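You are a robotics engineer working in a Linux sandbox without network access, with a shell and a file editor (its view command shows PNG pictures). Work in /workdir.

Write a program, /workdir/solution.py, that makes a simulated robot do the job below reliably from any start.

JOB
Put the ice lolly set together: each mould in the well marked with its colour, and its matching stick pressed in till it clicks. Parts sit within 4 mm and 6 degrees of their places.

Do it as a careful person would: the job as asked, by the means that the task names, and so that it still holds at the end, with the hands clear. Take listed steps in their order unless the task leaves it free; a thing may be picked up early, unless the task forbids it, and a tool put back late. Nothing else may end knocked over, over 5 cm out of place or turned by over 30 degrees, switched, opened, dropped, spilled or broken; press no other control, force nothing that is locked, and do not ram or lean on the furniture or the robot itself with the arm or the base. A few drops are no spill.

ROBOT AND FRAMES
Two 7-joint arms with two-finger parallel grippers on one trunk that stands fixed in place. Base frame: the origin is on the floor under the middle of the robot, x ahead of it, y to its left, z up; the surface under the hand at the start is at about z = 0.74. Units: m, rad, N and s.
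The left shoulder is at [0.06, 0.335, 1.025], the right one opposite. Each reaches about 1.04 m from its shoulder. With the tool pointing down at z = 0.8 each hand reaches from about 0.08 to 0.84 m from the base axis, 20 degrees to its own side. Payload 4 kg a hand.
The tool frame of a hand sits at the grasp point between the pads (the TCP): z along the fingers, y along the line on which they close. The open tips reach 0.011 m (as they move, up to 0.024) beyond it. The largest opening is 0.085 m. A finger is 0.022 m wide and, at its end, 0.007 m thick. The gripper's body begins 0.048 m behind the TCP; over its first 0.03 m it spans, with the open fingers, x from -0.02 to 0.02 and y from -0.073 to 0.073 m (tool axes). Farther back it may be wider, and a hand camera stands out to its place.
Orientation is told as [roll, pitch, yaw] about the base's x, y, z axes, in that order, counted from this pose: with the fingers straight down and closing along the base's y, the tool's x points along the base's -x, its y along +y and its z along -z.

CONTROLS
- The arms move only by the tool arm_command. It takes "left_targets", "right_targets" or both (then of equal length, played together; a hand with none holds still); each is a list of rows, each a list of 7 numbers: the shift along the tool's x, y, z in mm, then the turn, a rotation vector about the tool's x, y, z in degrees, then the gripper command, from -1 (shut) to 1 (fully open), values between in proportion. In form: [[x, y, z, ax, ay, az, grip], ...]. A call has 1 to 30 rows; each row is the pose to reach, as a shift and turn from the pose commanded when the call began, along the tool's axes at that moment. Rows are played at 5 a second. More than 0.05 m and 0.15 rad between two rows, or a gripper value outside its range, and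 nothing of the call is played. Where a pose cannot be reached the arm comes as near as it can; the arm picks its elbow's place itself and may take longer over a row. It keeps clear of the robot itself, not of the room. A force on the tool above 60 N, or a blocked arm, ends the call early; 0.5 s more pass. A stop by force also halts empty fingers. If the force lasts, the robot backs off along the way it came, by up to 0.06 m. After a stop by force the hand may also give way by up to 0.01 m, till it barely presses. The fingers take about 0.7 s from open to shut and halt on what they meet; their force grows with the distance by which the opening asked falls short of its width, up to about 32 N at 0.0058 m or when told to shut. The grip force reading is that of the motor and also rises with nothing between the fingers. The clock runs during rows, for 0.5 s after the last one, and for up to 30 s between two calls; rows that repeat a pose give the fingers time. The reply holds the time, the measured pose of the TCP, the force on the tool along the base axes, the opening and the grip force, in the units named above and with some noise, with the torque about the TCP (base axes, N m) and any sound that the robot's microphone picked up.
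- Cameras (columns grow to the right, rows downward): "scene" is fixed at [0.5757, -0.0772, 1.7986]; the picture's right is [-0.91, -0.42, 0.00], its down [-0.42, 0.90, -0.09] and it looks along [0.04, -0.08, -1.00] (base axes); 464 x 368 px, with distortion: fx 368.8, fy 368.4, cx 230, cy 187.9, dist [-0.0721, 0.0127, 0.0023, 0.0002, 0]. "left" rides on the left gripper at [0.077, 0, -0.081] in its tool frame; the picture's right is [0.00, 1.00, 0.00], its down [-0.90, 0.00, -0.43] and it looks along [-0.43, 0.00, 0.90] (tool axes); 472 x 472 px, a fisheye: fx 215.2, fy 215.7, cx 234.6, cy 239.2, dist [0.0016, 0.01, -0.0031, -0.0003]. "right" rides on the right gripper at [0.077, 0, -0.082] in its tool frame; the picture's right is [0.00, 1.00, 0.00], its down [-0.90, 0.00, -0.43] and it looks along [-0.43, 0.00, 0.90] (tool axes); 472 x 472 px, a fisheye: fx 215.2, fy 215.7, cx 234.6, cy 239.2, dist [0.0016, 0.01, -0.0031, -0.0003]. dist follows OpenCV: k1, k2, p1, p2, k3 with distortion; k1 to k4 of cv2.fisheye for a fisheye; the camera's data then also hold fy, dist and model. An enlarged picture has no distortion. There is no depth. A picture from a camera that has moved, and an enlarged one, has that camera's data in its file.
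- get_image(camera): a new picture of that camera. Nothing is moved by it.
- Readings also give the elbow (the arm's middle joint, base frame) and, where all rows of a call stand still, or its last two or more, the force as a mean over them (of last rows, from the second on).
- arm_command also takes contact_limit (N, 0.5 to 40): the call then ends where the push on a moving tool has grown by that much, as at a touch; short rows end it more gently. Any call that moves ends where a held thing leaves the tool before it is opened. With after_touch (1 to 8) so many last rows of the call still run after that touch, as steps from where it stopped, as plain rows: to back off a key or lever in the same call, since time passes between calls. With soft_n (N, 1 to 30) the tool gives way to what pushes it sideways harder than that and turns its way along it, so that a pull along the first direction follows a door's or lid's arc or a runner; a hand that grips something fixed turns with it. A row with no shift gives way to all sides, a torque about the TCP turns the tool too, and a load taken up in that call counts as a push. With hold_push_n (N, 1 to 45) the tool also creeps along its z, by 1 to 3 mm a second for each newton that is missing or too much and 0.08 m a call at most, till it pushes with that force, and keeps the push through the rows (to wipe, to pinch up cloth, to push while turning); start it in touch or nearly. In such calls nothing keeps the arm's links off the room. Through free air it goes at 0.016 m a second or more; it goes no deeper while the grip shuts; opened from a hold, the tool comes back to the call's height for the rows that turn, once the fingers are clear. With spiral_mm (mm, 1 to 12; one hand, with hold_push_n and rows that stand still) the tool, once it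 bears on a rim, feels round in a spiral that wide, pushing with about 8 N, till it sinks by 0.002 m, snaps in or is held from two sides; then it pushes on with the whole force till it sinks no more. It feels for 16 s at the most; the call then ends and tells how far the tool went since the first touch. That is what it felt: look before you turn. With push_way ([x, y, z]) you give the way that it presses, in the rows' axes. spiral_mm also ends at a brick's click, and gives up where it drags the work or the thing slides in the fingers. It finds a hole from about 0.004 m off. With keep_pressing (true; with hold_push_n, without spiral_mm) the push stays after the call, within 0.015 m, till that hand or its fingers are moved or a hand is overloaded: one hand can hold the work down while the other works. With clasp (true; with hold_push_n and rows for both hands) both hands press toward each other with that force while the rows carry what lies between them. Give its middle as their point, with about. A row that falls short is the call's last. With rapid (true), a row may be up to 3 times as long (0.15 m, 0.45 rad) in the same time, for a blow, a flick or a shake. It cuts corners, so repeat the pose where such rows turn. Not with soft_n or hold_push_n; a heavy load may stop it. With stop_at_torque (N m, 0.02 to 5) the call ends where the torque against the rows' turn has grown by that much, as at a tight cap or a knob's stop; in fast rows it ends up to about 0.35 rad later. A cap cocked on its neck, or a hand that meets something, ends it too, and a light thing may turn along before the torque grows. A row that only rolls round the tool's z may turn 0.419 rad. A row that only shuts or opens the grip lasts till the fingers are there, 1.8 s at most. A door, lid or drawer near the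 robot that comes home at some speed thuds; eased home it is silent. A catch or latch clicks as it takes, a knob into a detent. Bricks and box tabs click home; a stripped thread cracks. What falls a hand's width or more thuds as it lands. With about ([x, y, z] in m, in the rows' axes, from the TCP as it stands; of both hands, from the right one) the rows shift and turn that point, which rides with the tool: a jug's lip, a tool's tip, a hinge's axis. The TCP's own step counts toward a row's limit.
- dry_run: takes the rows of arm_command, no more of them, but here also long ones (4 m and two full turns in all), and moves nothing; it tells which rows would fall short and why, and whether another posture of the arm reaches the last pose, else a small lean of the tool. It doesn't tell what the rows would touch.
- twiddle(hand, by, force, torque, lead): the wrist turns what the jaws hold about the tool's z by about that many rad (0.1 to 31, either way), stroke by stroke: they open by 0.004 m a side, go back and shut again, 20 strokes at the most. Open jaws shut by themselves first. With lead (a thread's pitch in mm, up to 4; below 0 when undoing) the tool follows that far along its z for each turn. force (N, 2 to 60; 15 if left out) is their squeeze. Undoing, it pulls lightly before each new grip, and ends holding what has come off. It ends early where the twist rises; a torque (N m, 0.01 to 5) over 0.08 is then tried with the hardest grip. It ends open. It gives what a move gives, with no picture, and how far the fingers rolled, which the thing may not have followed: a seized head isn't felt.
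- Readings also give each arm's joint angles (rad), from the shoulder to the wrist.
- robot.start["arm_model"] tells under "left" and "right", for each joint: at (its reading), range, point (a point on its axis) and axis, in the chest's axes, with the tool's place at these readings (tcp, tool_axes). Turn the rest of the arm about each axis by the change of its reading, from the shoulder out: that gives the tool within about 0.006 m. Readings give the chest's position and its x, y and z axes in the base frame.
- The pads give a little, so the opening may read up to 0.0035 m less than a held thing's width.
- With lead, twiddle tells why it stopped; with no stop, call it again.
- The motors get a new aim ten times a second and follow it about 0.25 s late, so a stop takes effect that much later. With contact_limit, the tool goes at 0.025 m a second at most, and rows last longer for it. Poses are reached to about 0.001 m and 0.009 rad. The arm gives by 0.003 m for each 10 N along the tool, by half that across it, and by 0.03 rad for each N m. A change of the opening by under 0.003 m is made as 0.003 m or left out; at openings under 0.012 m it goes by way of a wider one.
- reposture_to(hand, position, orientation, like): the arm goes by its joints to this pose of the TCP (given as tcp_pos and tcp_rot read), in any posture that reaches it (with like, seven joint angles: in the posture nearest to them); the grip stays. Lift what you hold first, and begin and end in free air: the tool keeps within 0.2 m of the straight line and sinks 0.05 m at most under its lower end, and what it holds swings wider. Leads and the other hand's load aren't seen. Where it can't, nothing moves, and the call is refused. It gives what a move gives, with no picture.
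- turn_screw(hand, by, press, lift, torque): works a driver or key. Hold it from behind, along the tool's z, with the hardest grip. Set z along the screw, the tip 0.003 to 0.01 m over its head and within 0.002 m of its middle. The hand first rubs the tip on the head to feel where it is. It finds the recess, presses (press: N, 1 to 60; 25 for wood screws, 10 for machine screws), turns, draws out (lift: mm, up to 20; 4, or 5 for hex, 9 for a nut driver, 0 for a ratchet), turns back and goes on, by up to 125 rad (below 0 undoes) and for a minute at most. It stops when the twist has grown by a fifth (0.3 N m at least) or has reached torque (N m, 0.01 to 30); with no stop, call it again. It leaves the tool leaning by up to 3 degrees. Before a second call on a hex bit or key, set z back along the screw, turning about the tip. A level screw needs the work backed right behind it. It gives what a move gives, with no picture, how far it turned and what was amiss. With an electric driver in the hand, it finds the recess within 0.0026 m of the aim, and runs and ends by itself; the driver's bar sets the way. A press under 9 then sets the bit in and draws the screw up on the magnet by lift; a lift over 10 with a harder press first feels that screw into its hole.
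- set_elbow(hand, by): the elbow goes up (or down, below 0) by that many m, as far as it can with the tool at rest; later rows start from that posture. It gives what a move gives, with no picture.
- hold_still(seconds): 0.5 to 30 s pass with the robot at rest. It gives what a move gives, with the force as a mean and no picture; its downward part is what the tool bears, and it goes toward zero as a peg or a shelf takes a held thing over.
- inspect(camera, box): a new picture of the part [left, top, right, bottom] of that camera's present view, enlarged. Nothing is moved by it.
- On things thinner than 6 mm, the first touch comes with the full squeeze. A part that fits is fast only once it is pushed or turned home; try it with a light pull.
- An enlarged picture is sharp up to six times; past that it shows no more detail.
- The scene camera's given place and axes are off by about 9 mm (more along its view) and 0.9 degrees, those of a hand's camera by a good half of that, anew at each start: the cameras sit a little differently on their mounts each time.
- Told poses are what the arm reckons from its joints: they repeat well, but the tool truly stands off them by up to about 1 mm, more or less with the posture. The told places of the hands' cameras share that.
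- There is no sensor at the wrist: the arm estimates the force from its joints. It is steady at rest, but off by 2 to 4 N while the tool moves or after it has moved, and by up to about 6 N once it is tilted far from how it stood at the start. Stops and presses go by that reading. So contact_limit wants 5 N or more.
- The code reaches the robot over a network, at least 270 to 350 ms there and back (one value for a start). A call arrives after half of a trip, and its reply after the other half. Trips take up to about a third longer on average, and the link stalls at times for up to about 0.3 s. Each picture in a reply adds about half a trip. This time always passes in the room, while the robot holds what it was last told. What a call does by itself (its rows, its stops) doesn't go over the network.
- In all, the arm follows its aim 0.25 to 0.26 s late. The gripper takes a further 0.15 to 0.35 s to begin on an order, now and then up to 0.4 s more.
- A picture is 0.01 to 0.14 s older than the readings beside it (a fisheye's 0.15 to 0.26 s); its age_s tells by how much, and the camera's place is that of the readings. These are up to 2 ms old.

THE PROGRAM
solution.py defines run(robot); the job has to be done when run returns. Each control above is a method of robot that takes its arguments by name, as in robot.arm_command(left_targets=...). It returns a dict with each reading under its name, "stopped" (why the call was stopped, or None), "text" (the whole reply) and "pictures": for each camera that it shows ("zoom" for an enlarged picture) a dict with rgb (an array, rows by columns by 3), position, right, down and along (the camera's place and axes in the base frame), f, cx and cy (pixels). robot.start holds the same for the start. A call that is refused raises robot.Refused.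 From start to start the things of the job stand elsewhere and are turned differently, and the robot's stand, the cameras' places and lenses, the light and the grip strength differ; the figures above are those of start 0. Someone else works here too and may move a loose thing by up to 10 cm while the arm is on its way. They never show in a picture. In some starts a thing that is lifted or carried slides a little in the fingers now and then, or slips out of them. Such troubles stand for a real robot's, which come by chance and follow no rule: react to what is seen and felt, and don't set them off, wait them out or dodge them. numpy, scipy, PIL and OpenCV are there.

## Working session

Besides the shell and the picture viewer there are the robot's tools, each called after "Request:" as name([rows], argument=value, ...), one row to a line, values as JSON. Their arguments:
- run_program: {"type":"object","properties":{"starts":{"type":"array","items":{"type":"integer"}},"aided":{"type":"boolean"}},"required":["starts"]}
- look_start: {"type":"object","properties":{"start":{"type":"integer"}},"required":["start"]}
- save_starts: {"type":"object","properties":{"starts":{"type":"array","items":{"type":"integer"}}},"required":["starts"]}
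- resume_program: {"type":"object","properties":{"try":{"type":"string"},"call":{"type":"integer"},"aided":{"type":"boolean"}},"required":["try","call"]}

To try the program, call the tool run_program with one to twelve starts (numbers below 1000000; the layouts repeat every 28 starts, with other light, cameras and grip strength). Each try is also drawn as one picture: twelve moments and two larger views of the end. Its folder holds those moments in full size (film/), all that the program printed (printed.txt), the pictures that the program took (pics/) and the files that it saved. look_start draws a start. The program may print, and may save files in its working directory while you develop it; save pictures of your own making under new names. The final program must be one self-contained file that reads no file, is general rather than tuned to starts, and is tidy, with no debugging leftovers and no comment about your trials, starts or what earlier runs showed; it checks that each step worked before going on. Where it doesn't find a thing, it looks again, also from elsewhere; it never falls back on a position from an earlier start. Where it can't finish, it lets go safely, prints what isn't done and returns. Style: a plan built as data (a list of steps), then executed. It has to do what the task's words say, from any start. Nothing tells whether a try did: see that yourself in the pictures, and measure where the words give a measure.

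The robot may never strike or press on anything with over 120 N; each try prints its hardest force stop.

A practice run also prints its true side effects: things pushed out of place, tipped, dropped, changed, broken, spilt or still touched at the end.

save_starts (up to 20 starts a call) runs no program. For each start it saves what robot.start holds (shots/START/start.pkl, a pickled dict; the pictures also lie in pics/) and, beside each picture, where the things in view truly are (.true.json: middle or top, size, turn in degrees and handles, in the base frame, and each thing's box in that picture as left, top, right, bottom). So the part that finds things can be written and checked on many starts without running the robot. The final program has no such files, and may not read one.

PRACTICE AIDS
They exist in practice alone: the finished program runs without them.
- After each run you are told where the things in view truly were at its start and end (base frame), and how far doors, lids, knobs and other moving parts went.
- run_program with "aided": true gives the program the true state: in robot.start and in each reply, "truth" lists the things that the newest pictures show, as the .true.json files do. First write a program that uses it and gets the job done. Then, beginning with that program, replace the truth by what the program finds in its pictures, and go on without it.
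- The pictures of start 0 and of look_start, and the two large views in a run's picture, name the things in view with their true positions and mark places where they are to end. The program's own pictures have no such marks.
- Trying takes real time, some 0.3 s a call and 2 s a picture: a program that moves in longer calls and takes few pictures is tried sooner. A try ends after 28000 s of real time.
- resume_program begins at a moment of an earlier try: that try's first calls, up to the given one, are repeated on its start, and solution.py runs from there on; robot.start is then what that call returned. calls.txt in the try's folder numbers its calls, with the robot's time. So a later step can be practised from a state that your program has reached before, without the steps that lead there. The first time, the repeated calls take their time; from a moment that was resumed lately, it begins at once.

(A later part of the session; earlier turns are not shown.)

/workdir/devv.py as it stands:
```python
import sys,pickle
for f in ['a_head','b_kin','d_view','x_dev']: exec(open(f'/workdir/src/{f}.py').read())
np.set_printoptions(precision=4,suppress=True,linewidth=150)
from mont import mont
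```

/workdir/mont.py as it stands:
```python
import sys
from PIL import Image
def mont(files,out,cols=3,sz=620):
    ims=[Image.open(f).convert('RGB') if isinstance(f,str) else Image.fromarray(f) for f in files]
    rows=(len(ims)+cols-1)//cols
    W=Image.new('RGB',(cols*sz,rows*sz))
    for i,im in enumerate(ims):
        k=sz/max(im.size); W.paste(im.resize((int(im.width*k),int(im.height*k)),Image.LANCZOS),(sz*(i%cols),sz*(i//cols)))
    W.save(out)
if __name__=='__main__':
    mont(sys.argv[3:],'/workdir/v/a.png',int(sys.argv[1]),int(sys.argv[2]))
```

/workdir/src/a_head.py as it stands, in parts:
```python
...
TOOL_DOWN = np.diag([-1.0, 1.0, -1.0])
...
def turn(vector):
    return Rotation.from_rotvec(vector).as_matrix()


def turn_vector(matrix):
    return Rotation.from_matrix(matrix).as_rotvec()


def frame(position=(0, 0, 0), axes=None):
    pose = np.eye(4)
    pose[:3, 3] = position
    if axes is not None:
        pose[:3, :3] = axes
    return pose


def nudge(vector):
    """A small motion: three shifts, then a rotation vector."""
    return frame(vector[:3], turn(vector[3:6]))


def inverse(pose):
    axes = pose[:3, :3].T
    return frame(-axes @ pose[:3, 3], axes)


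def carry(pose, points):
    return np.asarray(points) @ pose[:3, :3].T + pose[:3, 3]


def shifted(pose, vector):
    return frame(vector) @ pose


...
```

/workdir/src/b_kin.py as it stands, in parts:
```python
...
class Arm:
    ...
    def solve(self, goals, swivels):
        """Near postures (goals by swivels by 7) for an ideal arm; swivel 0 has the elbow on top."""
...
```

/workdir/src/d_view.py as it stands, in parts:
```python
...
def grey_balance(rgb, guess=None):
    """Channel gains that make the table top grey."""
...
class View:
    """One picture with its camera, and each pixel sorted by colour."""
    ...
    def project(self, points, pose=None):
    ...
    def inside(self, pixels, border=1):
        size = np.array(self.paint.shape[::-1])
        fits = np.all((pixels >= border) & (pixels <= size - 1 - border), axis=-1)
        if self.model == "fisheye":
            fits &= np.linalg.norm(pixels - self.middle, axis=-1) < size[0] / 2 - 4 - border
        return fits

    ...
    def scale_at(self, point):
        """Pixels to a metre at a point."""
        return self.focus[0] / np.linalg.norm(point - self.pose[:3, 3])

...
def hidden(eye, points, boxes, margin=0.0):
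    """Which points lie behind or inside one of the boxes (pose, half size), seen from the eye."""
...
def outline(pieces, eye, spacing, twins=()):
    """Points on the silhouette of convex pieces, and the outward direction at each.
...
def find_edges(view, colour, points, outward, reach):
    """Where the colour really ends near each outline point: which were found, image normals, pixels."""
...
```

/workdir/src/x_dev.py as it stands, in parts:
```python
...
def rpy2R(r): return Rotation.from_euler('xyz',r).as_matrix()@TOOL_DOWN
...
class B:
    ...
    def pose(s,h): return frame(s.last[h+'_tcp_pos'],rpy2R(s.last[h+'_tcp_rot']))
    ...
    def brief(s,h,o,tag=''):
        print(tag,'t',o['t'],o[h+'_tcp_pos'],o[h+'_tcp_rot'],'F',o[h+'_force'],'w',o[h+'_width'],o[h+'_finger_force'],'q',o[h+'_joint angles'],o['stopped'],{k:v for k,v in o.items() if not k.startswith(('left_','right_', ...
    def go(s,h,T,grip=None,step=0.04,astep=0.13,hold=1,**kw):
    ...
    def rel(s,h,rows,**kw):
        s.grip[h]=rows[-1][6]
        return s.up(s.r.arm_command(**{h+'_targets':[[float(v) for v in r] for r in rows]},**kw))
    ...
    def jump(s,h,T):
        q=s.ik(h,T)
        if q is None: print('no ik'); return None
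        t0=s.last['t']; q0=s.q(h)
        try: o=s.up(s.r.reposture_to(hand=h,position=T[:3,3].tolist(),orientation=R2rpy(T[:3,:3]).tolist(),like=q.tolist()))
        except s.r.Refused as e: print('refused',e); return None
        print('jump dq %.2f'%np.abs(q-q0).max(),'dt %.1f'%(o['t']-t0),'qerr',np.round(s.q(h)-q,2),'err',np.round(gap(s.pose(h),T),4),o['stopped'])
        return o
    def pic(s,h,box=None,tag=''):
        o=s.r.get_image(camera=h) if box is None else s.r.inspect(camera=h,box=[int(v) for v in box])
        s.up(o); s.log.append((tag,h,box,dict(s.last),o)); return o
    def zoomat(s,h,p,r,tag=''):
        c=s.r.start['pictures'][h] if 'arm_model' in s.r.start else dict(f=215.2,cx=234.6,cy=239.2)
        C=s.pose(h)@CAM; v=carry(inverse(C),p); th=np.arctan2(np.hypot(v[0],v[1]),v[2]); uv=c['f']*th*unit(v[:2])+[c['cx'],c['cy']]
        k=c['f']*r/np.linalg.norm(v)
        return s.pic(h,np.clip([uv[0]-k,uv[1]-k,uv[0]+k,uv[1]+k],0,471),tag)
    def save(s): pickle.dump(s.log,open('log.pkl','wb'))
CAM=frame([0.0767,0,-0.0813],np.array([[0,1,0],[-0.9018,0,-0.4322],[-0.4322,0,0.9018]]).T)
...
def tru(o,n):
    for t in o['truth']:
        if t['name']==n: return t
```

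```bash
cd /workdir; head -27 runs/005_start0/printed.txt | cut -c1-260; cat > ml.py <<'E'
import sys,pickle
from mont import mont
L=pickle.load(open(sys.argv[1]+'/log.pkl','rb'))
mont([list(l[4]['pictures'].values())[0]['rgb'] for l in L if l[0] in sys.argv[4:]],'v/a.png',int(sys.argv[2]),int(sys.argv[3]))
E
python3 ml.py runs/005_start0 4 470 grip heldmould prestick heldstick0 heldstick done
```

```text
jump dq 0.36 dt 1.8 qerr [-0.    0.   -0.   -0.    0.    0.01 -0.  ] err [0.0005 0.003 ] None
jump dq 1.05 dt 4.0 qerr [ 0.02 -0.    0.02 -0.   -0.01  0.01  0.  ] err [0.0002 0.0047] None
jump dq 1.55 dt 6.4 qerr [-0.  0.  0. -0.  0.  0. -0.] err [0.0003 0.    ] None
jump dq 0.92 dt 3.6 qerr [ 0.   -0.    0.02  0.   -0.02 -0.    0.01] err [0.0008 0.0043] None
at mould t 31.9 [0.7144, -0.2015, 0.8322] [-0.002, 0.002, -0.857] F [-1.9, -1.0, -1.9] w 0.0547 0.0 q [0.052, 1.096, -0.435, 0.792, 0.396, 1.316, 1.916] None {}
shut t 33.9 [0.7144, -0.2014, 0.8327] [0.0, 0.002, -0.857] F [-2.0, -1.0, -1.6] w 0.0256 31.8 q [0.052, 1.096, -0.435, 0.794, 0.396, 1.316, 1.918] None {}
lifted t 35.7 [0.7141, -0.1998, 0.9536] [-0.002, 0.002, -0.857] F [-2.1, 0.8, -0.1] w 0.0256 32.2 q [0.094, 1.028, -0.438, 0.534, 0.372, 1.623, 1.972] None {}
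jump dq 1.33 dt 4.8 qerr [ 0.02 -0.01  0.03 -0.   -0.02  0.    0.02] err [0.0001 0.0045] None
above t 41.9 [0.3853, -0.1557, 0.8828] [0.0, 0.0, -0.447] F [-1.7, 1.7, 0.5] w 0.0256 31.9 q [-0.133, 0.52, -0.867, 1.984, 0.52, 0.873, 1.677] None {}
down t 45.4 [0.385, -0.1551, 0.8369] [0.003, -0.004, -0.447] F [-1.7, -1.8, 1.7] w 0.0256 31.5 q [-0.059, 0.597, -0.775, 2.047, 0.625, 0.738, 1.585] stopped in row 2 (right hand): the force on the tool changed by as much as was asked; the commanded pose now li
open t 47.0 [0.3852, -0.1551, 0.8369] [0.005, -0.004, -0.449] F [-1.2, -1.7, 1.1] w 0.0454 0.0 q [-0.059, 0.597, -0.775, 2.047, 0.625, 0.738, 1.585] None {}
{'name': 'purple lolly mould', 'centre': [0.385, -0.155, 0.786], 'size': [0.05, 0.026, 0.085], 'yaw': -26.0, 'tilt': 0, 'foot_top_z': [0.744, 0.829]} {'name': 'lolly stand', 'centre': [0.467, -0.155, 0.76], 'size': [0.236, 0.136, 0.04], 'yaw': 154.0, 'tilt': 0
[[-0.0971176  -0.98528572 -0.14064217  0.5238772 ]
 [-0.54919022  0.17090109 -0.81803602 -0.4258347 ]
 [ 0.83003511 -0.00220639 -0.55770678  0.76430964]
 [ 0.          0.          0.          1.        ]]
jump dq 4.28 dt 13.7 qerr [ 0.04 -0.01  0.07  0.01 -0.04 -0.04  0.03] err [0.0005 0.0068] None
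at stick t 68.2 [0.5235, -0.4257, 0.7638] [-0.005, 0.976, 1.391] F [0.5, 2.9, 0.6] w 0.05 0.1 q [0.222, 1.121, -0.129, 1.513, 0.976, 1.335, -2.724] None {}
shut t 70.3 [0.5238, -0.4254, 0.7638] [0.007, 0.979, 1.402] F [0.7, 3.5, -0.6] w 0.0277 32.3 q [0.222, 1.124, -0.127, 1.504, 0.972, 1.342, -2.716] None {}
lifted t 73.0 [0.5237, -0.4261, 0.9654] [-0.012, 0.979, 1.387] F [-0.9, 1.6, -1.7] w 0.0277 31.2 q [0.195, 0.756, -0.176, 1.497, 0.918, 1.587, -2.438] None {}
{'name': 'green lolly stick', 'centre': [0.516, -0.469, 0.961], 'size': [0.058, 0.034, 0.104], 'yaw': 169.0, 'tilt': 106, 'foot_top_z': [0.93, 0.993]}
jump dq 1.88 dt 8.1 qerr [ 0.01 -0.03  0.03 -0.   -0.03  0.03  0.03] err [0.0007 0.0057] None
above t 82.7 [0.3796, -0.1698, 0.9341] [0.0, -0.882, 1.128] F [-0.5, 3.7, -1.9] w 0.0277 32.2 q [-1.161, 0.735, -1.342, 2.491, -1.211, 0.089, -0.77] None {}
{'name': 'green lolly stick', 'centre': [0.386, -0.155, 0.894], 'size': [0.058, 0.034, 0.104], 'yaw': 155.0, 'tilt': 1, 'foot_top_z': [0.841, 0.946]} [ 0.38520747 -0.15565954  0.825     ]
above t 84.9 [0.3794, -0.17, 0.895] [0.0, -0.871, 1.12] F [0.1, 2.3, 2.2] w 0.0277 31.5 q [-1.093, 1.079, -1.454, 2.536, -1.131, -0.312, -0.785] None {'right hand out of reach, approached as far as the arm can': 'row 2 (row 2: joint 4 at its end (1 is at the s
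down t 86.8 [0.3812, -0.1703, 0.8879] [0.0, -0.869, 1.129] F [-0.6, 3.0, -0.3] w 0.0277 32.1 q [-1.084, 1.145, -1.471, 2.532, -1.173, -0.372, -0.714] stopped in row 1 (right hand): the force on the tool changed by as much as was asked; the commanded pose now l
{'name': 'green lolly stick', 'centre': [0.387, -0.156, 0.847], 'size': [0.058, 0.034, 0.104], 'yaw': 155.0, 'tilt': 1, 'foot_top_z': [0.795, 0.9]}
```

View /workdir/v/a.png

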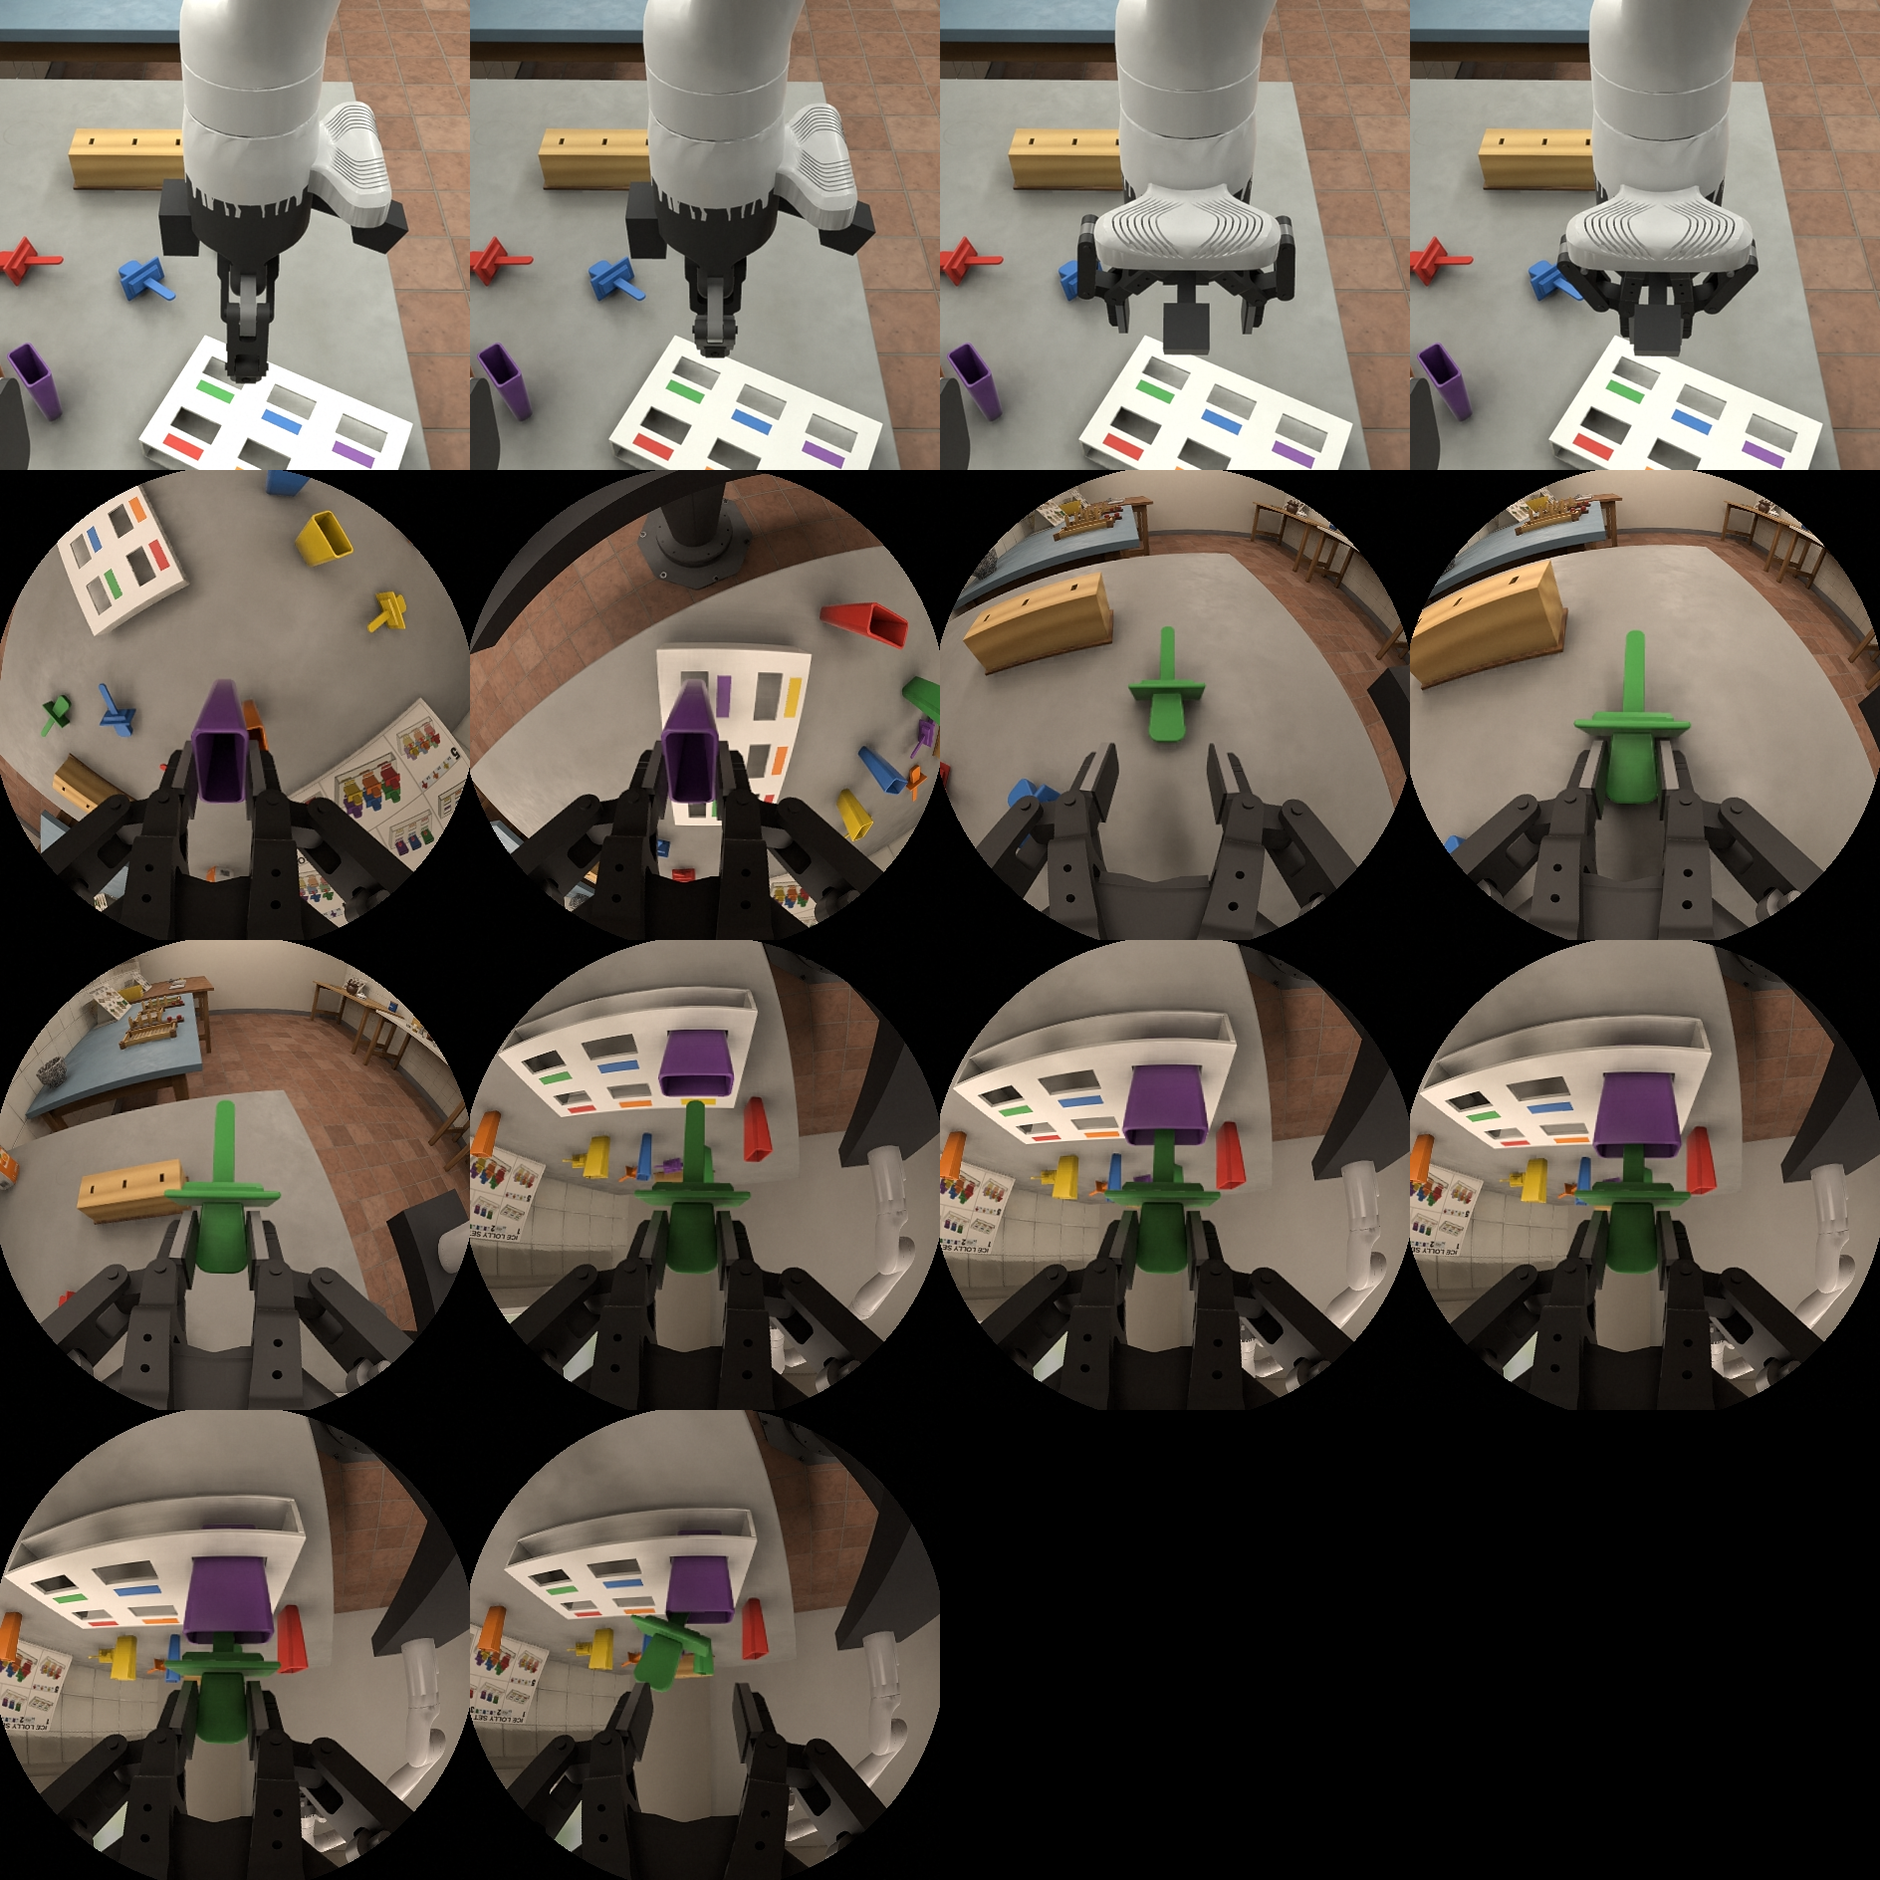

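```bash
cd /workdir; cat > m4.py <<'E'
exec(open('devv.py').read())
L=pickle.load(open('runs/005_start0/log.pkl','rb')); L=[l for l in L if l[0]=='grip']; ims=[]
for k in (0,2,3):
    tag,h,box,last,o=L[k]; v=View(o['pictures']['zoom'],h,np.ones(3)); T=frame(last['right_tcp_pos'],rpy2R(last['right_tcp_rot']))
    print(carry(inverse(T),v.pose[:3,3]))
    a,z=np.meshgrid(np.arange(-130,130,.5),np.arange(-260,40,.5)); P=np.stack([a,0*a,z] if k==0 else [0*a,a,z],-1)/1000
    uv=v.project(carry(T,P)).astype(np.float32); im=np.clip(cv2.remap(v.rgb,uv[...,0],uv[...,1],cv2.INTER_CUBIC),0,255); im=(255*(im/255)**.6).astype(np.uint8)
    for i in range(-120,130,20): cv2.line(im,((i+130)*2,0),((i+130)*2,600),(255,0,0),1); cv2.putText(im,str(i),((i+130)*2,10),0,.35,(0,0,255))
    for i in range(-260,40,20): cv2.line(im,(0,(i+260)*2),(520,(i+260)*2),(255,0,0),1); cv2.putText(im,str(i),(0,(i+260)*2),0,.35,(0,0,255))
    ims.append(im)
cv2.imwrite('v/a.png',np.hstack(ims)[...,::-1])
E
python3 m4.py; grep -h "stopped in\|out of reach" runs/005_start0/printed.txt | cut -c170-700
cat src/a_head.py src/b_kin.py src/x_dev.py > solution.py; cat >> solution.py <<'E'
def tip(w): return 0.0105+np.sqrt(0.0571**2-(w/2-0.0049)**2)-0.043
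def G(w): return w/0.085*2-1
def run(robot):
    b=B(robot); h='right'
    R=turn(X*-np.pi/2)@turn(Z*np.pi/2)@turn(Y*0.45)@TOOL_DOWN
    p=np.array([0.5,-0.15,1.06])
    b.jump('right',frame([0.5,-0.15,0.98],turn(Z*-0.0)@TOOL_DOWN))
    if b.jump('left',frame(p-R@(CAM[:3,3]+0.50*CAM[:3,2]),R)):
      for yaw in (0,-np.pi/2):
        for g in (1,-0.4):
            b.go(h,frame([0.5,-0.15,0.98],turn(Z*yaw)@TOOL_DOWN),grip=g,hold=5); b.zoomat('left',p,0.14,'grip')
    b.jump('left',frame([0.4,0.5,1.08],TOOL_DOWN))
    S=frame([0.4684,-0.1556,0.78],turn(Z*np.radians(154.4)))
    M=frame([0.518,0.1405,0.825],turn(Z*np.radians(-79)))
    g=frame([0,0,0.008],TOOL_DOWN)
    b.jump(h,shifted(M@g,Z*0.09)); b.go(h,shifted(M@g,Z*0.05),grip=G(0.055),hold=3)
    b.brief(h,b.go(h,M@g),'at mould'); b.brief(h,b.rel(h,[[0,0,0,0,0,0,-1]]),'shut')
    b.brief(h,b.go(h,shifted(M@g,Z*0.12)),'lifted')
    W=S@frame([-0.075,0.036,0.049],turn(Z*np.pi))
    b.jump(h,shifted(W@g,Z*0.12)); b.brief(h,b.go(h,shifted(W@g,Z*0.05)),'above')
    b.brief(h,b.go(h,shifted(W@g,Z*-0.004),contact_limit=6),'down')
    b.brief(h,b.rel(h,[[0,0,0,0,0,0,G(0.045)]]),'open'); b.go(h,shifted(W@g,Z*0.08)); o=b.pic(h); print(tru(o,'green lolly mould'))
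    K=np.array([[-0.9853,0.0453,0.1648,0.5184],[0.1709,0.2736,0.9465,-0.4575],[-0.0022,0.9608,-0.2774,0.7575],[0,0,0,1]]); K[:3,:3]=turn(turn_vector(K[:3,:3]))
    th=np.radians(50); z=np.array([0,-np.sin(th),-np.cos(th)]); x=np.array([0,np.cos(th),-np.sin(th)])
    g=frame(np.array([0,-0.001,0.017])-z*tip(0.025),np.c_[x,np.cross(z,x),z])
    pre=K@g@frame([0,0,-0.06])
    b.jump(h,shifted(pre,Z*0.12)); b.go(h,pre,grip=G(0.05),hold=3)
    b.brief(h,b.go(h,K@g,contact_limit=6),'at stick'); b.brief(h,b.rel(h,[[0,0,0,0,0,0,-1]]),'shut')
    b.brief(h,b.go(h,shifted(K@g,Z*0.2)),'lifted')
    W=S@frame([-0.075,0.036,0.049])
    b.jump(h,shifted(W@g,Z*0.15)); b.brief(h,b.go(h,shifted(W@g,Z*0.08)),'above'); o=b.pic(h,tag='heldstick'); print(tru(o,'green lolly stick'),W[:3,3])
    b.brief(h,b.go(h,shifted(W@g,Z*0.015)),'above'); b.pic(h,tag='heldstick'); b.pic(h,[150,130,320,340],'heldstick')
    b.brief(h,b.go(h,shifted(W@g,Z*-0.006),contact_limit=6),'down'); o=b.pic(h); print(tru(o,'green lolly stick'))
    for k in range(8):
        d=b.pose(h)[:3,:3].T@(-Z*1.5); o=b.rel(h,[[*d,0,0,0,-1]]*3); b.brief(h,o,'push'); print(tru(o,'green lolly stick')['foot_top_z'])
        if abs(o[h+'_force'][2])>40 or o['stopped']: break
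    b.pic(h,[150,130,320,340],'heldstick')
    b.brief(h,b.rel(h,[[0,0,0,0,0,0,G(0.045)]]),'open'); b.rel(h,[[0,0,-40,0,0,0,G(.045)]]); o=b.pic(h,tag='done'); print(tru(o,'green lolly stick'),tru(o,'green lolly mould'))
    b.save()
E
```

```text
[-0.003   0.2752 -0.3706]
[ 0.2732  0.0004 -0.3716]
[ 0.2742  0.0005 -0.3716]
ght hand): the force on the tool changed by as much as was asked; the commanded pose now lies on the row's line, as far along as the tool got {'stopped in row 2 (right hand)': "the force on the tool changed by as much as was asked; the commanded pose now lies on the row's line, as far along as the tool got"}
 reach, approached as far as the arm can': 'row 2 (row 2: joint 4 at its end (1 is at the shoulder); short by 0.021 m and 0.0 rad)'}
ight hand): the force on the tool changed by as much as was asked; the commanded pose now lies on the row's line, as far along as the tool got {'right hand out of reach, approached as far as the arm can': 'row 1 (row 1: joint 4 at its end (1 is at the shoulder); short by 0.012 m and 0.0 rad)', 'stopped in row 1 (right hand)': "the force on the tool changed by as much as was asked; the commanded pose now lies on the row's line, as far along as the tool got"}
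```

Request:
run_program(starts=[0], aided=true)

```text
start 0: the program ran to its end; ended at 93 s after 39 calls; force stops 0; side effects: none; picture: runs/006_start0/film.png
truly, at the start (base frame, m): lolly stand middle [0.467, -0.156, 0.76], turned 154.0 degrees; red lolly mould middle [0.377, 0.015, 0.782], turned 57.0 degrees; orange lolly mould middle [0.784, -0.23, 0.782], turned 145.0 degrees; yellow lolly mould middle [0.684, -0.009, 0.782], turned 162.0 degrees; green lolly mould middle [0.517, 0.14, 0.782], turned -79.0 degrees; blue lolly mould middle [0.597, 0.041, 0.782], turned 44.0 degrees; purple lolly mould middle [0.713, -0.201, 0.782], turned -49.0 degrees; red lolly stick middle [0.777, -0.39, 0.76], turned 77.0 degrees; orange lolly stick middle [0.784, 0.192, 0.76], turned -88.0 degrees; yellow lolly stick middle [0.822, 0.02, 0.76], turned 164.0 degrees; green lolly stick middle [0.516, -0.467, 0.76], turned 170.0 degrees; blue lolly stick middle [0.62, -0.358, 0.76], turned 45.0 degrees; purple lolly stick middle [0.63, 0.175, 0.76], turned -173.0 degrees; stick holder middle [0.66, 0.3, 0.772], turned -90.0 degrees
truly, at the end (base frame, m): lolly stand middle [0.451, -0.146, 0.76], turned 153.0 degrees; red lolly mould middle [0.377, 0.015, 0.782], turned 57.0 degrees; orange lolly mould middle [0.784, -0.23, 0.782], turned 145.0 degrees; yellow lolly mould middle [0.684, -0.009, 0.782], turned 162.0 degrees; green lolly mould middle [0.489, -0.207, 0.801], turned -27.0 degrees; blue lolly mould middle [0.597, 0.041, 0.782], turned 44.0 degrees; purple lolly mould middle [0.713, -0.201, 0.782], turned -49.0 degrees; red lolly stick middle [0.777, -0.39, 0.76], turned 77.0 degrees; orange lolly stick middle [0.784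, 0.192, 0.76], turned -88.0 degrees; yellow lolly stick middle [0.822, 0.02, 0.76], turned 164.0 degrees; green lolly stick middle [0.575, -0.336, 0.772], turned 119.0 degrees; blue lolly stick middle [0.625, -0.36, 0.76], turned 37.0 degrees; purple lolly stick middle [0.63, 0.175, 0.76], turned -173.0 degrees; stick holder middle [0.66, -0.58, 0.772], turned -90.0 degrees
0.817, 0.377, -0.953] None {}
down t 77.5 [0.5141, -0.2371, 0.8741] [-0.007, -0.871, 1.131] F [-3.1, 3.2, 0.6] w 0.0277 32.0 q [-0.901, 0.84, -0.843, 2.091, -0.819, 0.374, -0.948] stopped in row 1 (right hand): the force on the tool changed by as much as was asked; the commanded pose now lies on the row's line, as far along as the tool got {'stopped in row 1 (right hand)': "the force on the tool changed by as much as was asked; the commanded pose now lies on the row's line, as far along as the tool got"}
{'name': 'green lolly stick', 'centre': [0.526, -0.222, 0.832], 'size': [0.058, 0.034, 0.104], 'yaw': 156.0, 'tilt': 6, 'foot_top_z': [0.777, 0.886]}
push t 79.3 [0.514, -0.2372, 0.874] [-0.007, -0.873, 1.131] F [-3.4, 3.0, 3.2] w 0.0277 31.7 q [-0.902, 0.843, -0.845, 2.091, -0.819, 0.374, -0.944] None {}
[0.777, 0.886]
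push t 80.7 [0.5139, -0.2372, 0.874] [-0.01, -0.874, 1.134] F [-3.8, 2.5, 7.9] w 0.0277 31.7 q [-0.906, 0.845, -0.846, 2.091, -0.819, 0.372, -0.941] None {}
[0.777, 0.886]
push t 82.1 [0.5139, -0.2372, 0.8739] [-0.012, -0.876, 1.136] F [-4.0, 2.3, 10.2] w 0.0277 32.0 q [-0.908, 0.846, -0.848, 2.091, -0.819, 0.37, -0.937] None {}
[0.777, 0.886]
push t 83.5 [0.5138, -0.2371, 0.8739] [-0.016, -0.878, 1.14] F [-4.5, 1.9, 14.9] w 0.0277 31.2 q [-0.909, 0.85, -0.85, 2.093, -0.82, 0.367, -0.934] None {}
[0.777, 0.887]
push t 84.9 [0.5139, -0.237, 0.8738] [-0.017, -0.878, 1.141] F [-4.4, 1.9, 17.2] w 0.0277 32.2 q [-0.911, 0.852, -0.853, 2.093, -0.82, 0.365, -0.93] None {}
[0.777, 0.887]
push t 86.3 [0.514, -0.2368, 0.8738] [-0.019, -0.881, 1.143] F [-5.0, 1.4, 21.6] w 0.0277 31.6 q [-0.913, 0.855, -0.857, 2.094, -0.822, 0.363, -0.925] None {}
[0.777, 0.887]
push t 87.7 [0.5138, -0.2368, 0.8737] [-0.026, -0.885, 1.148] F [-3.8, 1.4, 22.2] w 0.0277 31.9 q [-0.92, 0.862, -0.864, 2.096, -0.824, 0.356, -0.916] None {}
[0.777, 0.887]
push t 89.1 [0.5136, -0.2363, 0.8736] [-0.029, -0.888, 1.154] F [-3.2, 1.5, 25.4] w 0.0277 31.8 q [-0.923, 0.867, -0.869, 2.098, -0.824, 0.351, -0.909] None {}
[0.777, 0.887]
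open t 91.5 [0.5137, -0.2361, 0.8737] [-0.031, -0.888, 1.155] F [-1.1, 1.7, 1.0] w 0.0457 0.0 q [-0.925, 0.867, -0.871, 2.1, -0.826, 0.351, -0.908] None {}
{'name': 'green lolly stick', 'centre': [0.582, -0.33, 0.773], 'size': [0.058, 0.034, 0.104], 'yaw': 148.0, 'tilt': 98, 'foot_top_z': [0.735, 0.812]} {'name': 'green lolly mould', 'centre': [0.489, -0.207, 0.801], 'size': [0.05, 0.026, 0.085], 'yaw': -27.0, 'tilt': 53, 'foot_top_z': [0.756, 0.847]}
```

```bash
cd /workdir; head -20 runs/006_start0/printed.txt | cut -c1-200; python3 ml.py runs/006_start0 4 380 heldstick done; cp v/a.png v/b.png; sed -i 's/005_start0/006_start0/' m4.py; python3 m4.py
```

```text
jump dq 0.36 dt 1.8 qerr [-0.    0.   -0.   -0.    0.    0.01 -0.  ] err [0.0005 0.003 ] None
refused it found no way there; nothing moved
jump dq 5.24 dt 16.3 qerr [ 0.02  0.    0.03 -0.   -0.01  0.    0.01] err [0.0004 0.0035] None
jump dq 1.62 dt 5.7 qerr [ 0.01 -0.01  0.03  0.01 -0.03 -0.01  0.01] err [0.0009 0.0002] None
at mould t 27.0 [0.5181, 0.1406, 0.8328] [0.0, 0.0, -1.379] F [-0.8, 1.6, 0.6] w 0.0551 0.0 q [0.654, 1.059, -0.407, 0.867, 0.368, 1.271, 0.787] None {}
shut t 28.9 [0.518, 0.1407, 0.8331] [0.002, 0.0, -1.379] F [-0.5, 1.7, 0.4] w 0.0256 32.1 q [0.654, 1.059, -0.407, 0.869, 0.368, 1.271, 0.787] None {}
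lifted t 30.5 [0.5178, 0.1403, 0.9531] [-0.005, 0.002, -1.379] F [-1.5, 1.2, -0.7] w 0.0256 31.8 q [0.684, 0.986, -0.414, 0.623, 0.337, 1.576, 0.843] None {}
jump dq 1.28 dt 4.7 qerr [-0.    0.   -0.01  0.    0.   -0.   -0.  ] err [0.0002 0.0023] None
above t 36.7 [0.5206, -0.2209, 0.8867] [0.002, 0.0, -0.448] F [-2.3, 0.7, 1.2] w 0.0256 32.3 q [-0.19, 0.656, -0.672, 1.639, 0.464, 1.011, 2.061] None {}
down t 38.6 [0.5209, -0.2202, 0.8726] [0.0, -0.007, -0.448] F [0.1, -0.4, 0.4] w 0.0256 31.7 q [-0.176, 0.674, -0.656, 1.66, 0.485, 0.972, 2.039] stopped in row 1 (right hand): the force on the tool c
open t 40.0 [0.5206, -0.2205, 0.8726] [-0.007, -0.001, -0.448] F [-0.5, -0.9, -0.6] w 0.0454 0.0 q [-0.175, 0.677, -0.656, 1.651, 0.483, 0.984, 2.042] None {}
{'name': 'green lolly mould', 'centre': [0.507, -0.214, 0.801], 'size': [0.05, 0.026, 0.085], 'yaw': -26.0, 'tilt': 71, 'foot_top_z': [0.764, 0.839]}
jump dq 4.63 dt 14.8 qerr [ 0.03 -0.    0.07 -0.01 -0.04 -0.03  0.03] err [0.0007 0.0059] None
at stick t 61.8 [0.5244, -0.4219, 0.7646] [0.0, 0.977, 1.394] F [-2.2, 3.0, -0.6] w 0.0504 0.0 q [0.222, 1.124, -0.141, 1.501, 0.976, 1.351, -2.723] None {}
shut t 63.3 [0.5248, -0.4217, 0.7652] [-0.002, 0.976, 1.395] F [-3.0, 2.1, -0.9] w 0.0281 31.5 q [0.222, 1.122, -0.14, 1.501, 0.974, 1.351, -2.721] None {}
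lifted t 65.5 [0.5233, -0.4216, 0.9655] [-0.007, 0.976, 1.392] F [0.7, 3.5, -1.0] w 0.0281 31.6 q [0.199, 0.757, -0.183, 1.491, 0.911, 1.595, -2.436] None {}
jump dq 1.63 dt 6.5 qerr [ 0.03 -0.02  0.05  0.   -0.03  0.02  0.03] err [0.0008 0.0034] None
above t 73.4 [0.5125, -0.2355, 0.9407] [-0.003, -0.875, 1.126] F [-3.1, 3.0, -0.4] w 0.0281 31.6 q [-0.918, 0.646, -0.841, 2.049, -0.789, 0.555, -1.112] None {}
{'name': 'green lolly stick', 'centre': [0.52, -0.219, 0.897], 'size': [0.058, 0.034, 0.104], 'yaw': 155.0, 'tilt': 1, 'foot_top_z': [0.845, 0.949]} [ 0.52048235 -0.2204724   0.829     ]
above t 75.2 [0.5132, -0.2366, 0.8757] [-0.005, -0.871, 1.129] F [-2.2, 3.8, -1.5] w 0.0277 31.7 q [-0.902, 0.834, -0.843, 2.091, -0.817, 0.377, -0.953] None {}Traceback (most recent call last):
  File "/workdir/m4.py", line 4, in <module>
    tag,h,box,last,o=L[k]; v=View(o['pictures']['zoom'],h,np.ones(3)); T=frame(last['right_tcp_pos'],rpy2R(last['right_tcp_rot']))
                     ~^^^
IndexError: list index out of range
```

View /workdir/v/b.png

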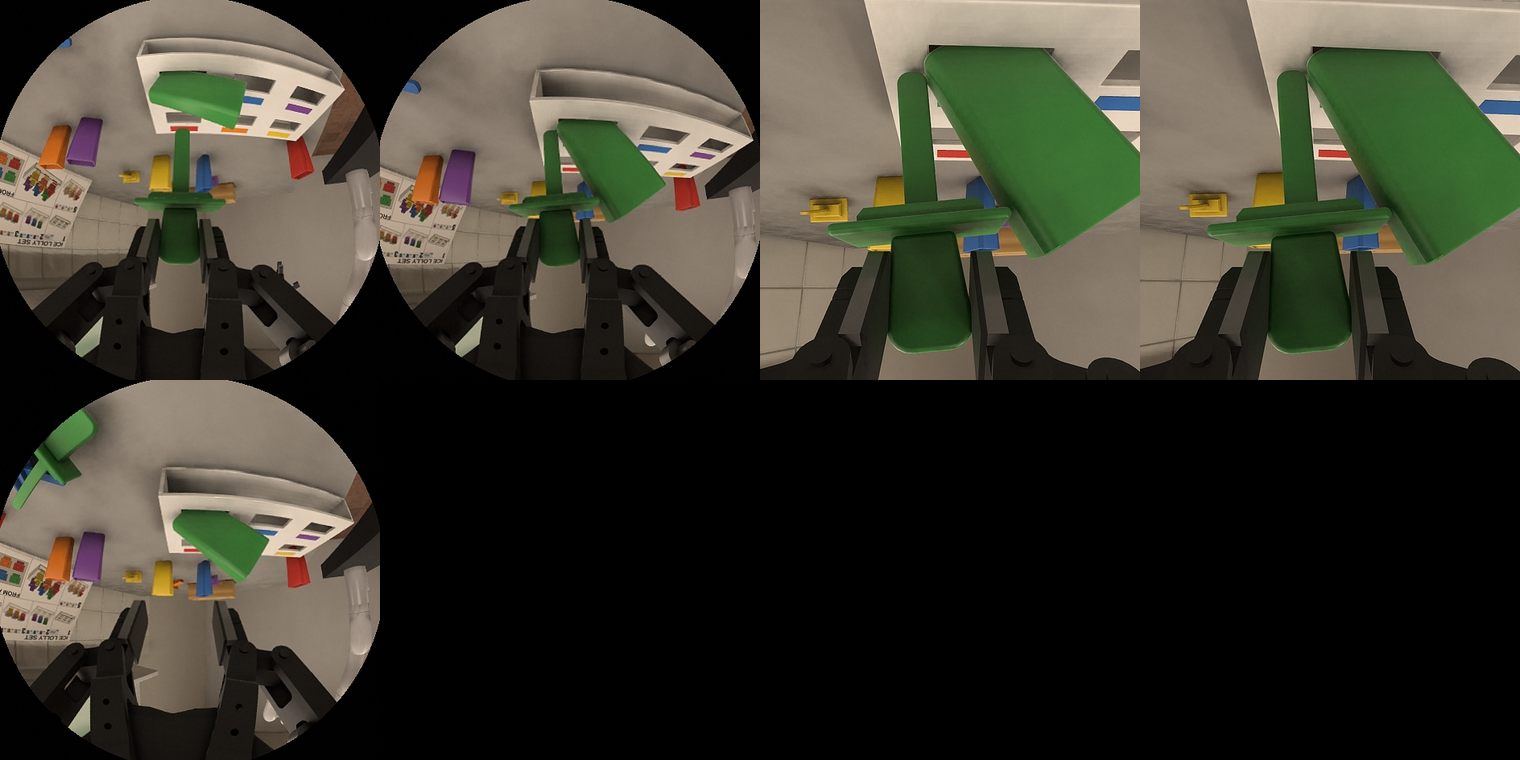

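```bash
cd /workdir; cat > src/c_shapes.py <<'E'
# ---------------------------------------------------------------- shapes

def mm(*values):
    return np.array(values, float) / 1000


def box(low, high):
    """A box from two corners in mm, as (pose, half size)."""
    low, high = mm(*low), mm(*high)
    return frame((low + high) / 2), np.abs(high - low) / 2


def moved(pose, boxes):
    return [(pose @ place, half) for place, half in boxes]


def loft(*sections):
    """Corners of a convex body through rounded rectangles (z, half x, half y, radius), in mm."""
    arc = np.linspace(0, np.pi / 2, 3)
    corners = []
    for z, a, b, r in sections:
        quarter = np.c_[a - r + r * np.cos(arc), b - r + r * np.sin(arc), np.full(3, z)]
        corners += [quarter * (i, j, 1) for i in (-1, 1) for j in (-1, 1)]
    return np.unique(np.concatenate(corners), axis=0) / 1000


def tongue(root, end, root_half, end_half, radius, half_thickness):
    """Corners of a flat plate along z with a rounded end, in mm."""
    way, arc = np.sign(end - root), np.linspace(0, np.pi / 2, 5)
    corners = []
    for inset, y in ((0, half_thickness - 0.7), (0.7, half_thickness)):
        x = np.r_[root_half - inset, end_half - radius + (radius - inset) * np.cos(arc)]
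        z = np.r_[root, end - way * radius + way * (radius - inset) * np.sin(arc)]
        corners += [np.c_[i * x, np.full(6, j * y), z] for i in (-1, 1) for j in (-1, 1)]
    return np.concatenate(corners) / 1000


# A mould's frame lies in its rim and a stick's under its cap, so they coincide once it is pressed in.
PIECES = {
    "mould": [loft((0, 24.2, 12.3, 4), (-0.8, 24.95, 13, 4.5), (-83.2, 20.5, 8.85, 4.5), (-84, 19.8, 8.2, 4))],
    "stick": [loft((0, 28, 16, 1), (0.8, 28.8, 16.8, 1.8), (2.65, 28.8, 16.8, 1.8), (3.45, 28, 16, 1)),
              tongue(3.45, 41.4, 10.7, 13.8, 7.7, 5.65), tongue(-6, -62.1, 5.9, 5.9, 4.9, 2),
              loft((0, 22.9, 11.5, 1), (-6, 19.7, 8.4, 1))],
    "holder": [loft((0, 34, 94, 0), (4, 34, 94, 0)), loft((4, 30, 90, 0), (64, 30, 90, 0))],
}
SOLIDS = {
    "mould": [box((-25, -13, -40), (25, 13, 0)), box((-23, -11, -85), (23, 11, -40))],
    "stick": [box((-29, -17, 0), (29, 17, 3.5)), box((-14, -6, 3.5), (14, 6, 42)),
              box((-6, -2, -62), (6, 2, -6)), box((-22, -10, -6), (22, 10, 0))],
    "holder": [box((-34, -94, 0), (34, 94, 4)), box((-30, -90, 4), (30, 90, 64))],
    "stand": [box((-118, -68, -40), (118, 68, 0))],
}


E
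cat > src/e_fit.py <<'E'
def fit_pose(pieces, colour, views, guess, spread, reach, blinds=(), twins=(), axes=np.eye(3)):
    """Draws a pose to the edges in the views. Spread tells how far it may shift and turn about the axes.

    Returns the pose, the share of its outline that lies on an edge, and how many points were in sight."""
    pose, agree, seen = guess.copy(), 0.0, 0
    basis = np.kron(np.eye(2), axes)
    prior = basis @ np.diag(1 / np.asarray(spread, float) ** 2) @ basis.T
    for width in [reach, reach, 0.6 * reach, 0.35 * reach, min(0.002, reach), 0.0012, 0.0012]:
        placed = [carry(pose, piece) for piece in pieces]
        normal, pull, good, seen = np.zeros((6, 6)), np.zeros(6), 0, 0
        for view in views:
            eye, scale = view.pose[:3, 3], view.scale_at(pose[:3, 3])
            points, outward = outline(placed, eye, max(0.002, 2 / scale), twins)
            clear = view.inside(view.project(points), 5) & ~hidden(eye, points, [*view.blinds, *blinds])
            points, outward = points[clear], outward[clear]
            if len(points) == 0:
                continue
            pixels = max(width * scale, 2.0)
            found, normals, edges = find_edges(view, colour, points, outward, pixels)
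            here = view.project(points)
            miss = np.sum(normals * (here - edges), axis=1)
            slope = np.stack([np.sum(normals * (view.project(points + 1e-5 * a) - here), axis=1)
                              for a in (X, Y, Z)], axis=1) / 1e-5
            jacobian = np.c_[slope, np.cross(points - pose[:3, 3], slope)]
            weight = found / (1 + (miss / (0.4 * pixels)) ** 2) / (0.8 + 0.0003 * scale) ** 2
            normal += jacobian.T @ (jacobian * weight[:, None])
            pull += jacobian.T @ (weight * miss)
            good += np.sum(found & (np.abs(miss) < max(1.2, 0.001 * scale)))
            seen += len(points)
        away = np.r_[pose[:3, 3] - guess[:3, 3], turn_vector(pose[:3, :3] @ guess[:3, :3].T)]
        step = -np.linalg.solve(normal + prior + 1e-3 * np.diag(np.diag(normal)), pull + prior @ away)
        pose = frame(pose[:3, 3] + step[:3], turn(step[3:]) @ pose[:3, :3])
        agree = good / max(seen, 1)
    return pose, agree, seen


E
cat src/a_head.py src/b_kin.py src/c_shapes.py src/d_view.py src/e_fit.py src/x_dev.py > solution.py; cat >> solution.py <<'E'
np.set_printoptions(precision=4,suppress=True,linewidth=150)
def tip(w): return 0.0105+np.sqrt(0.0571**2-(w/2-0.0049)**2)-0.043
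def G(w): return w/0.085*2-1
def run(robot):
    b=B(robot); h='right'
    MT=nudge(np.array([0.0052,-0.001,0.0109,0.0024,0.0086,-0.0007])); tint=grey_balance(robot.start['pictures'][h]['rgb'])
    def see(kind,col,T,spread,box=None,tag='',twins=(),blinds=()):
        o=b.zoomat(h,T[:3,3]-T[:3,2]*0.02,0.07,tag); v=View(o['pictures']['zoom'],h,tint,MT); tool=v.told@inverse(CAM)
        v.blinds=moved(tool,[box_((-11,s*13,-30),(11,s*25,25)) for s in (1,-1)]) if box else []
        P,a,n=fit_pose(PIECES[kind],col,[v],T,spread,0.006,blinds,twins); D=inverse(T)@P
        print('see',tag,kind,'%.2f'%a,n,D[:3,3]*1000,np.degrees(turn_vector(D[:3,:3]))); return P,tool
    b.jump('left',frame([0.56,0.1,1.27],turn(Y*0.3)@TOOL_DOWN))
    for roll in (0,-np.pi/2):
        T=frame([0.48,0.13,0.93],turn(X*np.pi/2)@turn(Z*roll)@TOOL_DOWN)
        b.jump(h,T)
        for g in (1,-0.4):
            b.go(h,T,grip=g,hold=5); b.zoomat('left',carry(T,[0,0,-0.09]),0.16,'grip')
    b.jump('left',frame([0.4,0.5,1.2],TOOL_DOWN))
    b.go(h,shifted(T,[0,-0.1,0.1]))
    S=frame([0.4684,-0.1556,0.78],turn(Z*np.radians(154.4)))
    M=frame([0.518,0.1405,0.825],turn(Z*np.radians(-79)))
    g=frame([0,0,0.008],TOOL_DOWN)
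    b.jump(h,shifted(M@g,Z*0.09)); b.go(h,shifted(M@g,Z*0.05),grip=G(0.055),hold=3)
    M,_=see('mould','green',M,[.02,.02,.0005,.003,.003,.3])
    b.go(h,M@g); b.rel(h,[[0,0,0,0,0,0,-1]]); b.go(h,shifted(M@g,Z*0.12))
    W=S@frame([-0.075,0.036,0.049],turn(Z*np.pi))
    see('mould','green',b.pose(h)@inverse(g),[.005]*3+[.1]*3,1,'held')
    b.jump(h,shifted(W@g,Z*0.12)); b.go(h,shifted(W@g,Z*0.06))
    P,tool=see('mould','green',b.pose(h)@inverse(g),[.005]*3+[.1]*3,1,'held'); g=inverse(P)@tool; b.go(h,shifted(W@g,Z*0.055))
    b.brief(h,b.go(h,shifted(W@g,Z*-0.004),contact_limit=6),'down')
    b.rel(h,[[0,0,0,0,0,0,G(0.045)]]); b.go(h,shifted(W@g,Z*0.08)); o=b.pic(h); print(tru(o,'green lolly mould'))
    K=np.array([[-0.9853,0.0453,0.1648,0.5184],[0.1709,0.2736,0.9465,-0.4575],[-0.0022,0.9608,-0.2774,0.7575],[0,0,0,1]]); K[:3,:3]=turn(turn_vector(K[:3,:3]))
    th=np.radians(50); z=np.array([0,-np.sin(th),-np.cos(th)]); x=np.array([0,np.cos(th),-np.sin(th)])
    g=frame(np.array([0,-0.001,0.017])-z*tip(0.025),np.c_[x,np.cross(z,x),z])
    pre=K@g@frame([0,0,-0.06])
    b.jump(h,shifted(pre,Z*0.12)); b.go(h,pre,grip=G(0.05),hold=3)
    K,_=see('stick','green',K,[.02,.02,.0005,.003,.003,.3])
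    b.go(h,K@g,contact_limit=6); b.rel(h,[[0,0,0,0,0,0,-1]]); b.go(h,shifted(K@g,Z*0.2))
    see('stick','green',b.pose(h)@inverse(g),[.005]*3+[.1]*3,1,'held')
    W=S@frame([-0.075,0.036,0.049])
    b.jump(h,shifted(W@g,Z*0.15)); b.go(h,shifted(W@g,Z*0.085))
    P,tool=see('stick','green',b.pose(h)@inverse(g),[.005]*3+[.1]*3,1,'held'); g=inverse(P)@tool
    W,_=see('mould','green',W,[.005]*3+[.03]*3,1,'held',blinds=moved(S,SOLIDS['stand']))
    b.go(h,shifted(W@g,Z*0.015)); b.pic(h,[150,130,320,340],'held')
    b.brief(h,b.go(h,shifted(W@g,Z*-0.006),contact_limit=6),'down'); o=b.pic(h); print(tru(o,'green lolly stick')['foot_top_z'])
    for k in range(8):
        d=b.pose(h)[:3,:3].T@(-Z*1.5); o=b.rel(h,[[*d,0,0,0,-1]]*3); b.brief(h,o,'push'); print(tru(o,'green lolly stick')['foot_top_z'])
        if abs(o[h+'_force'][2])>40 or o['stopped']: break
    b.pic(h,[150,130,320,340],'held')
    b.rel(h,[[0,0,0,0,0,0,G(0.045)]]); b.rel(h,[[0,0,-40,0,0,0,G(.045)]]); o=b.pic(h,tag='done'); print(tru(o,'green lolly stick'),tru(o,'green lolly mould'))
    b.save()
box_=box
E
sed -i "s/\['a_head','b_kin','d_view','x_dev'\]/['a_head','b_kin','c_shapes','d_view','e_fit','x_dev']/" devv.py
```

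```text
(no output)
```

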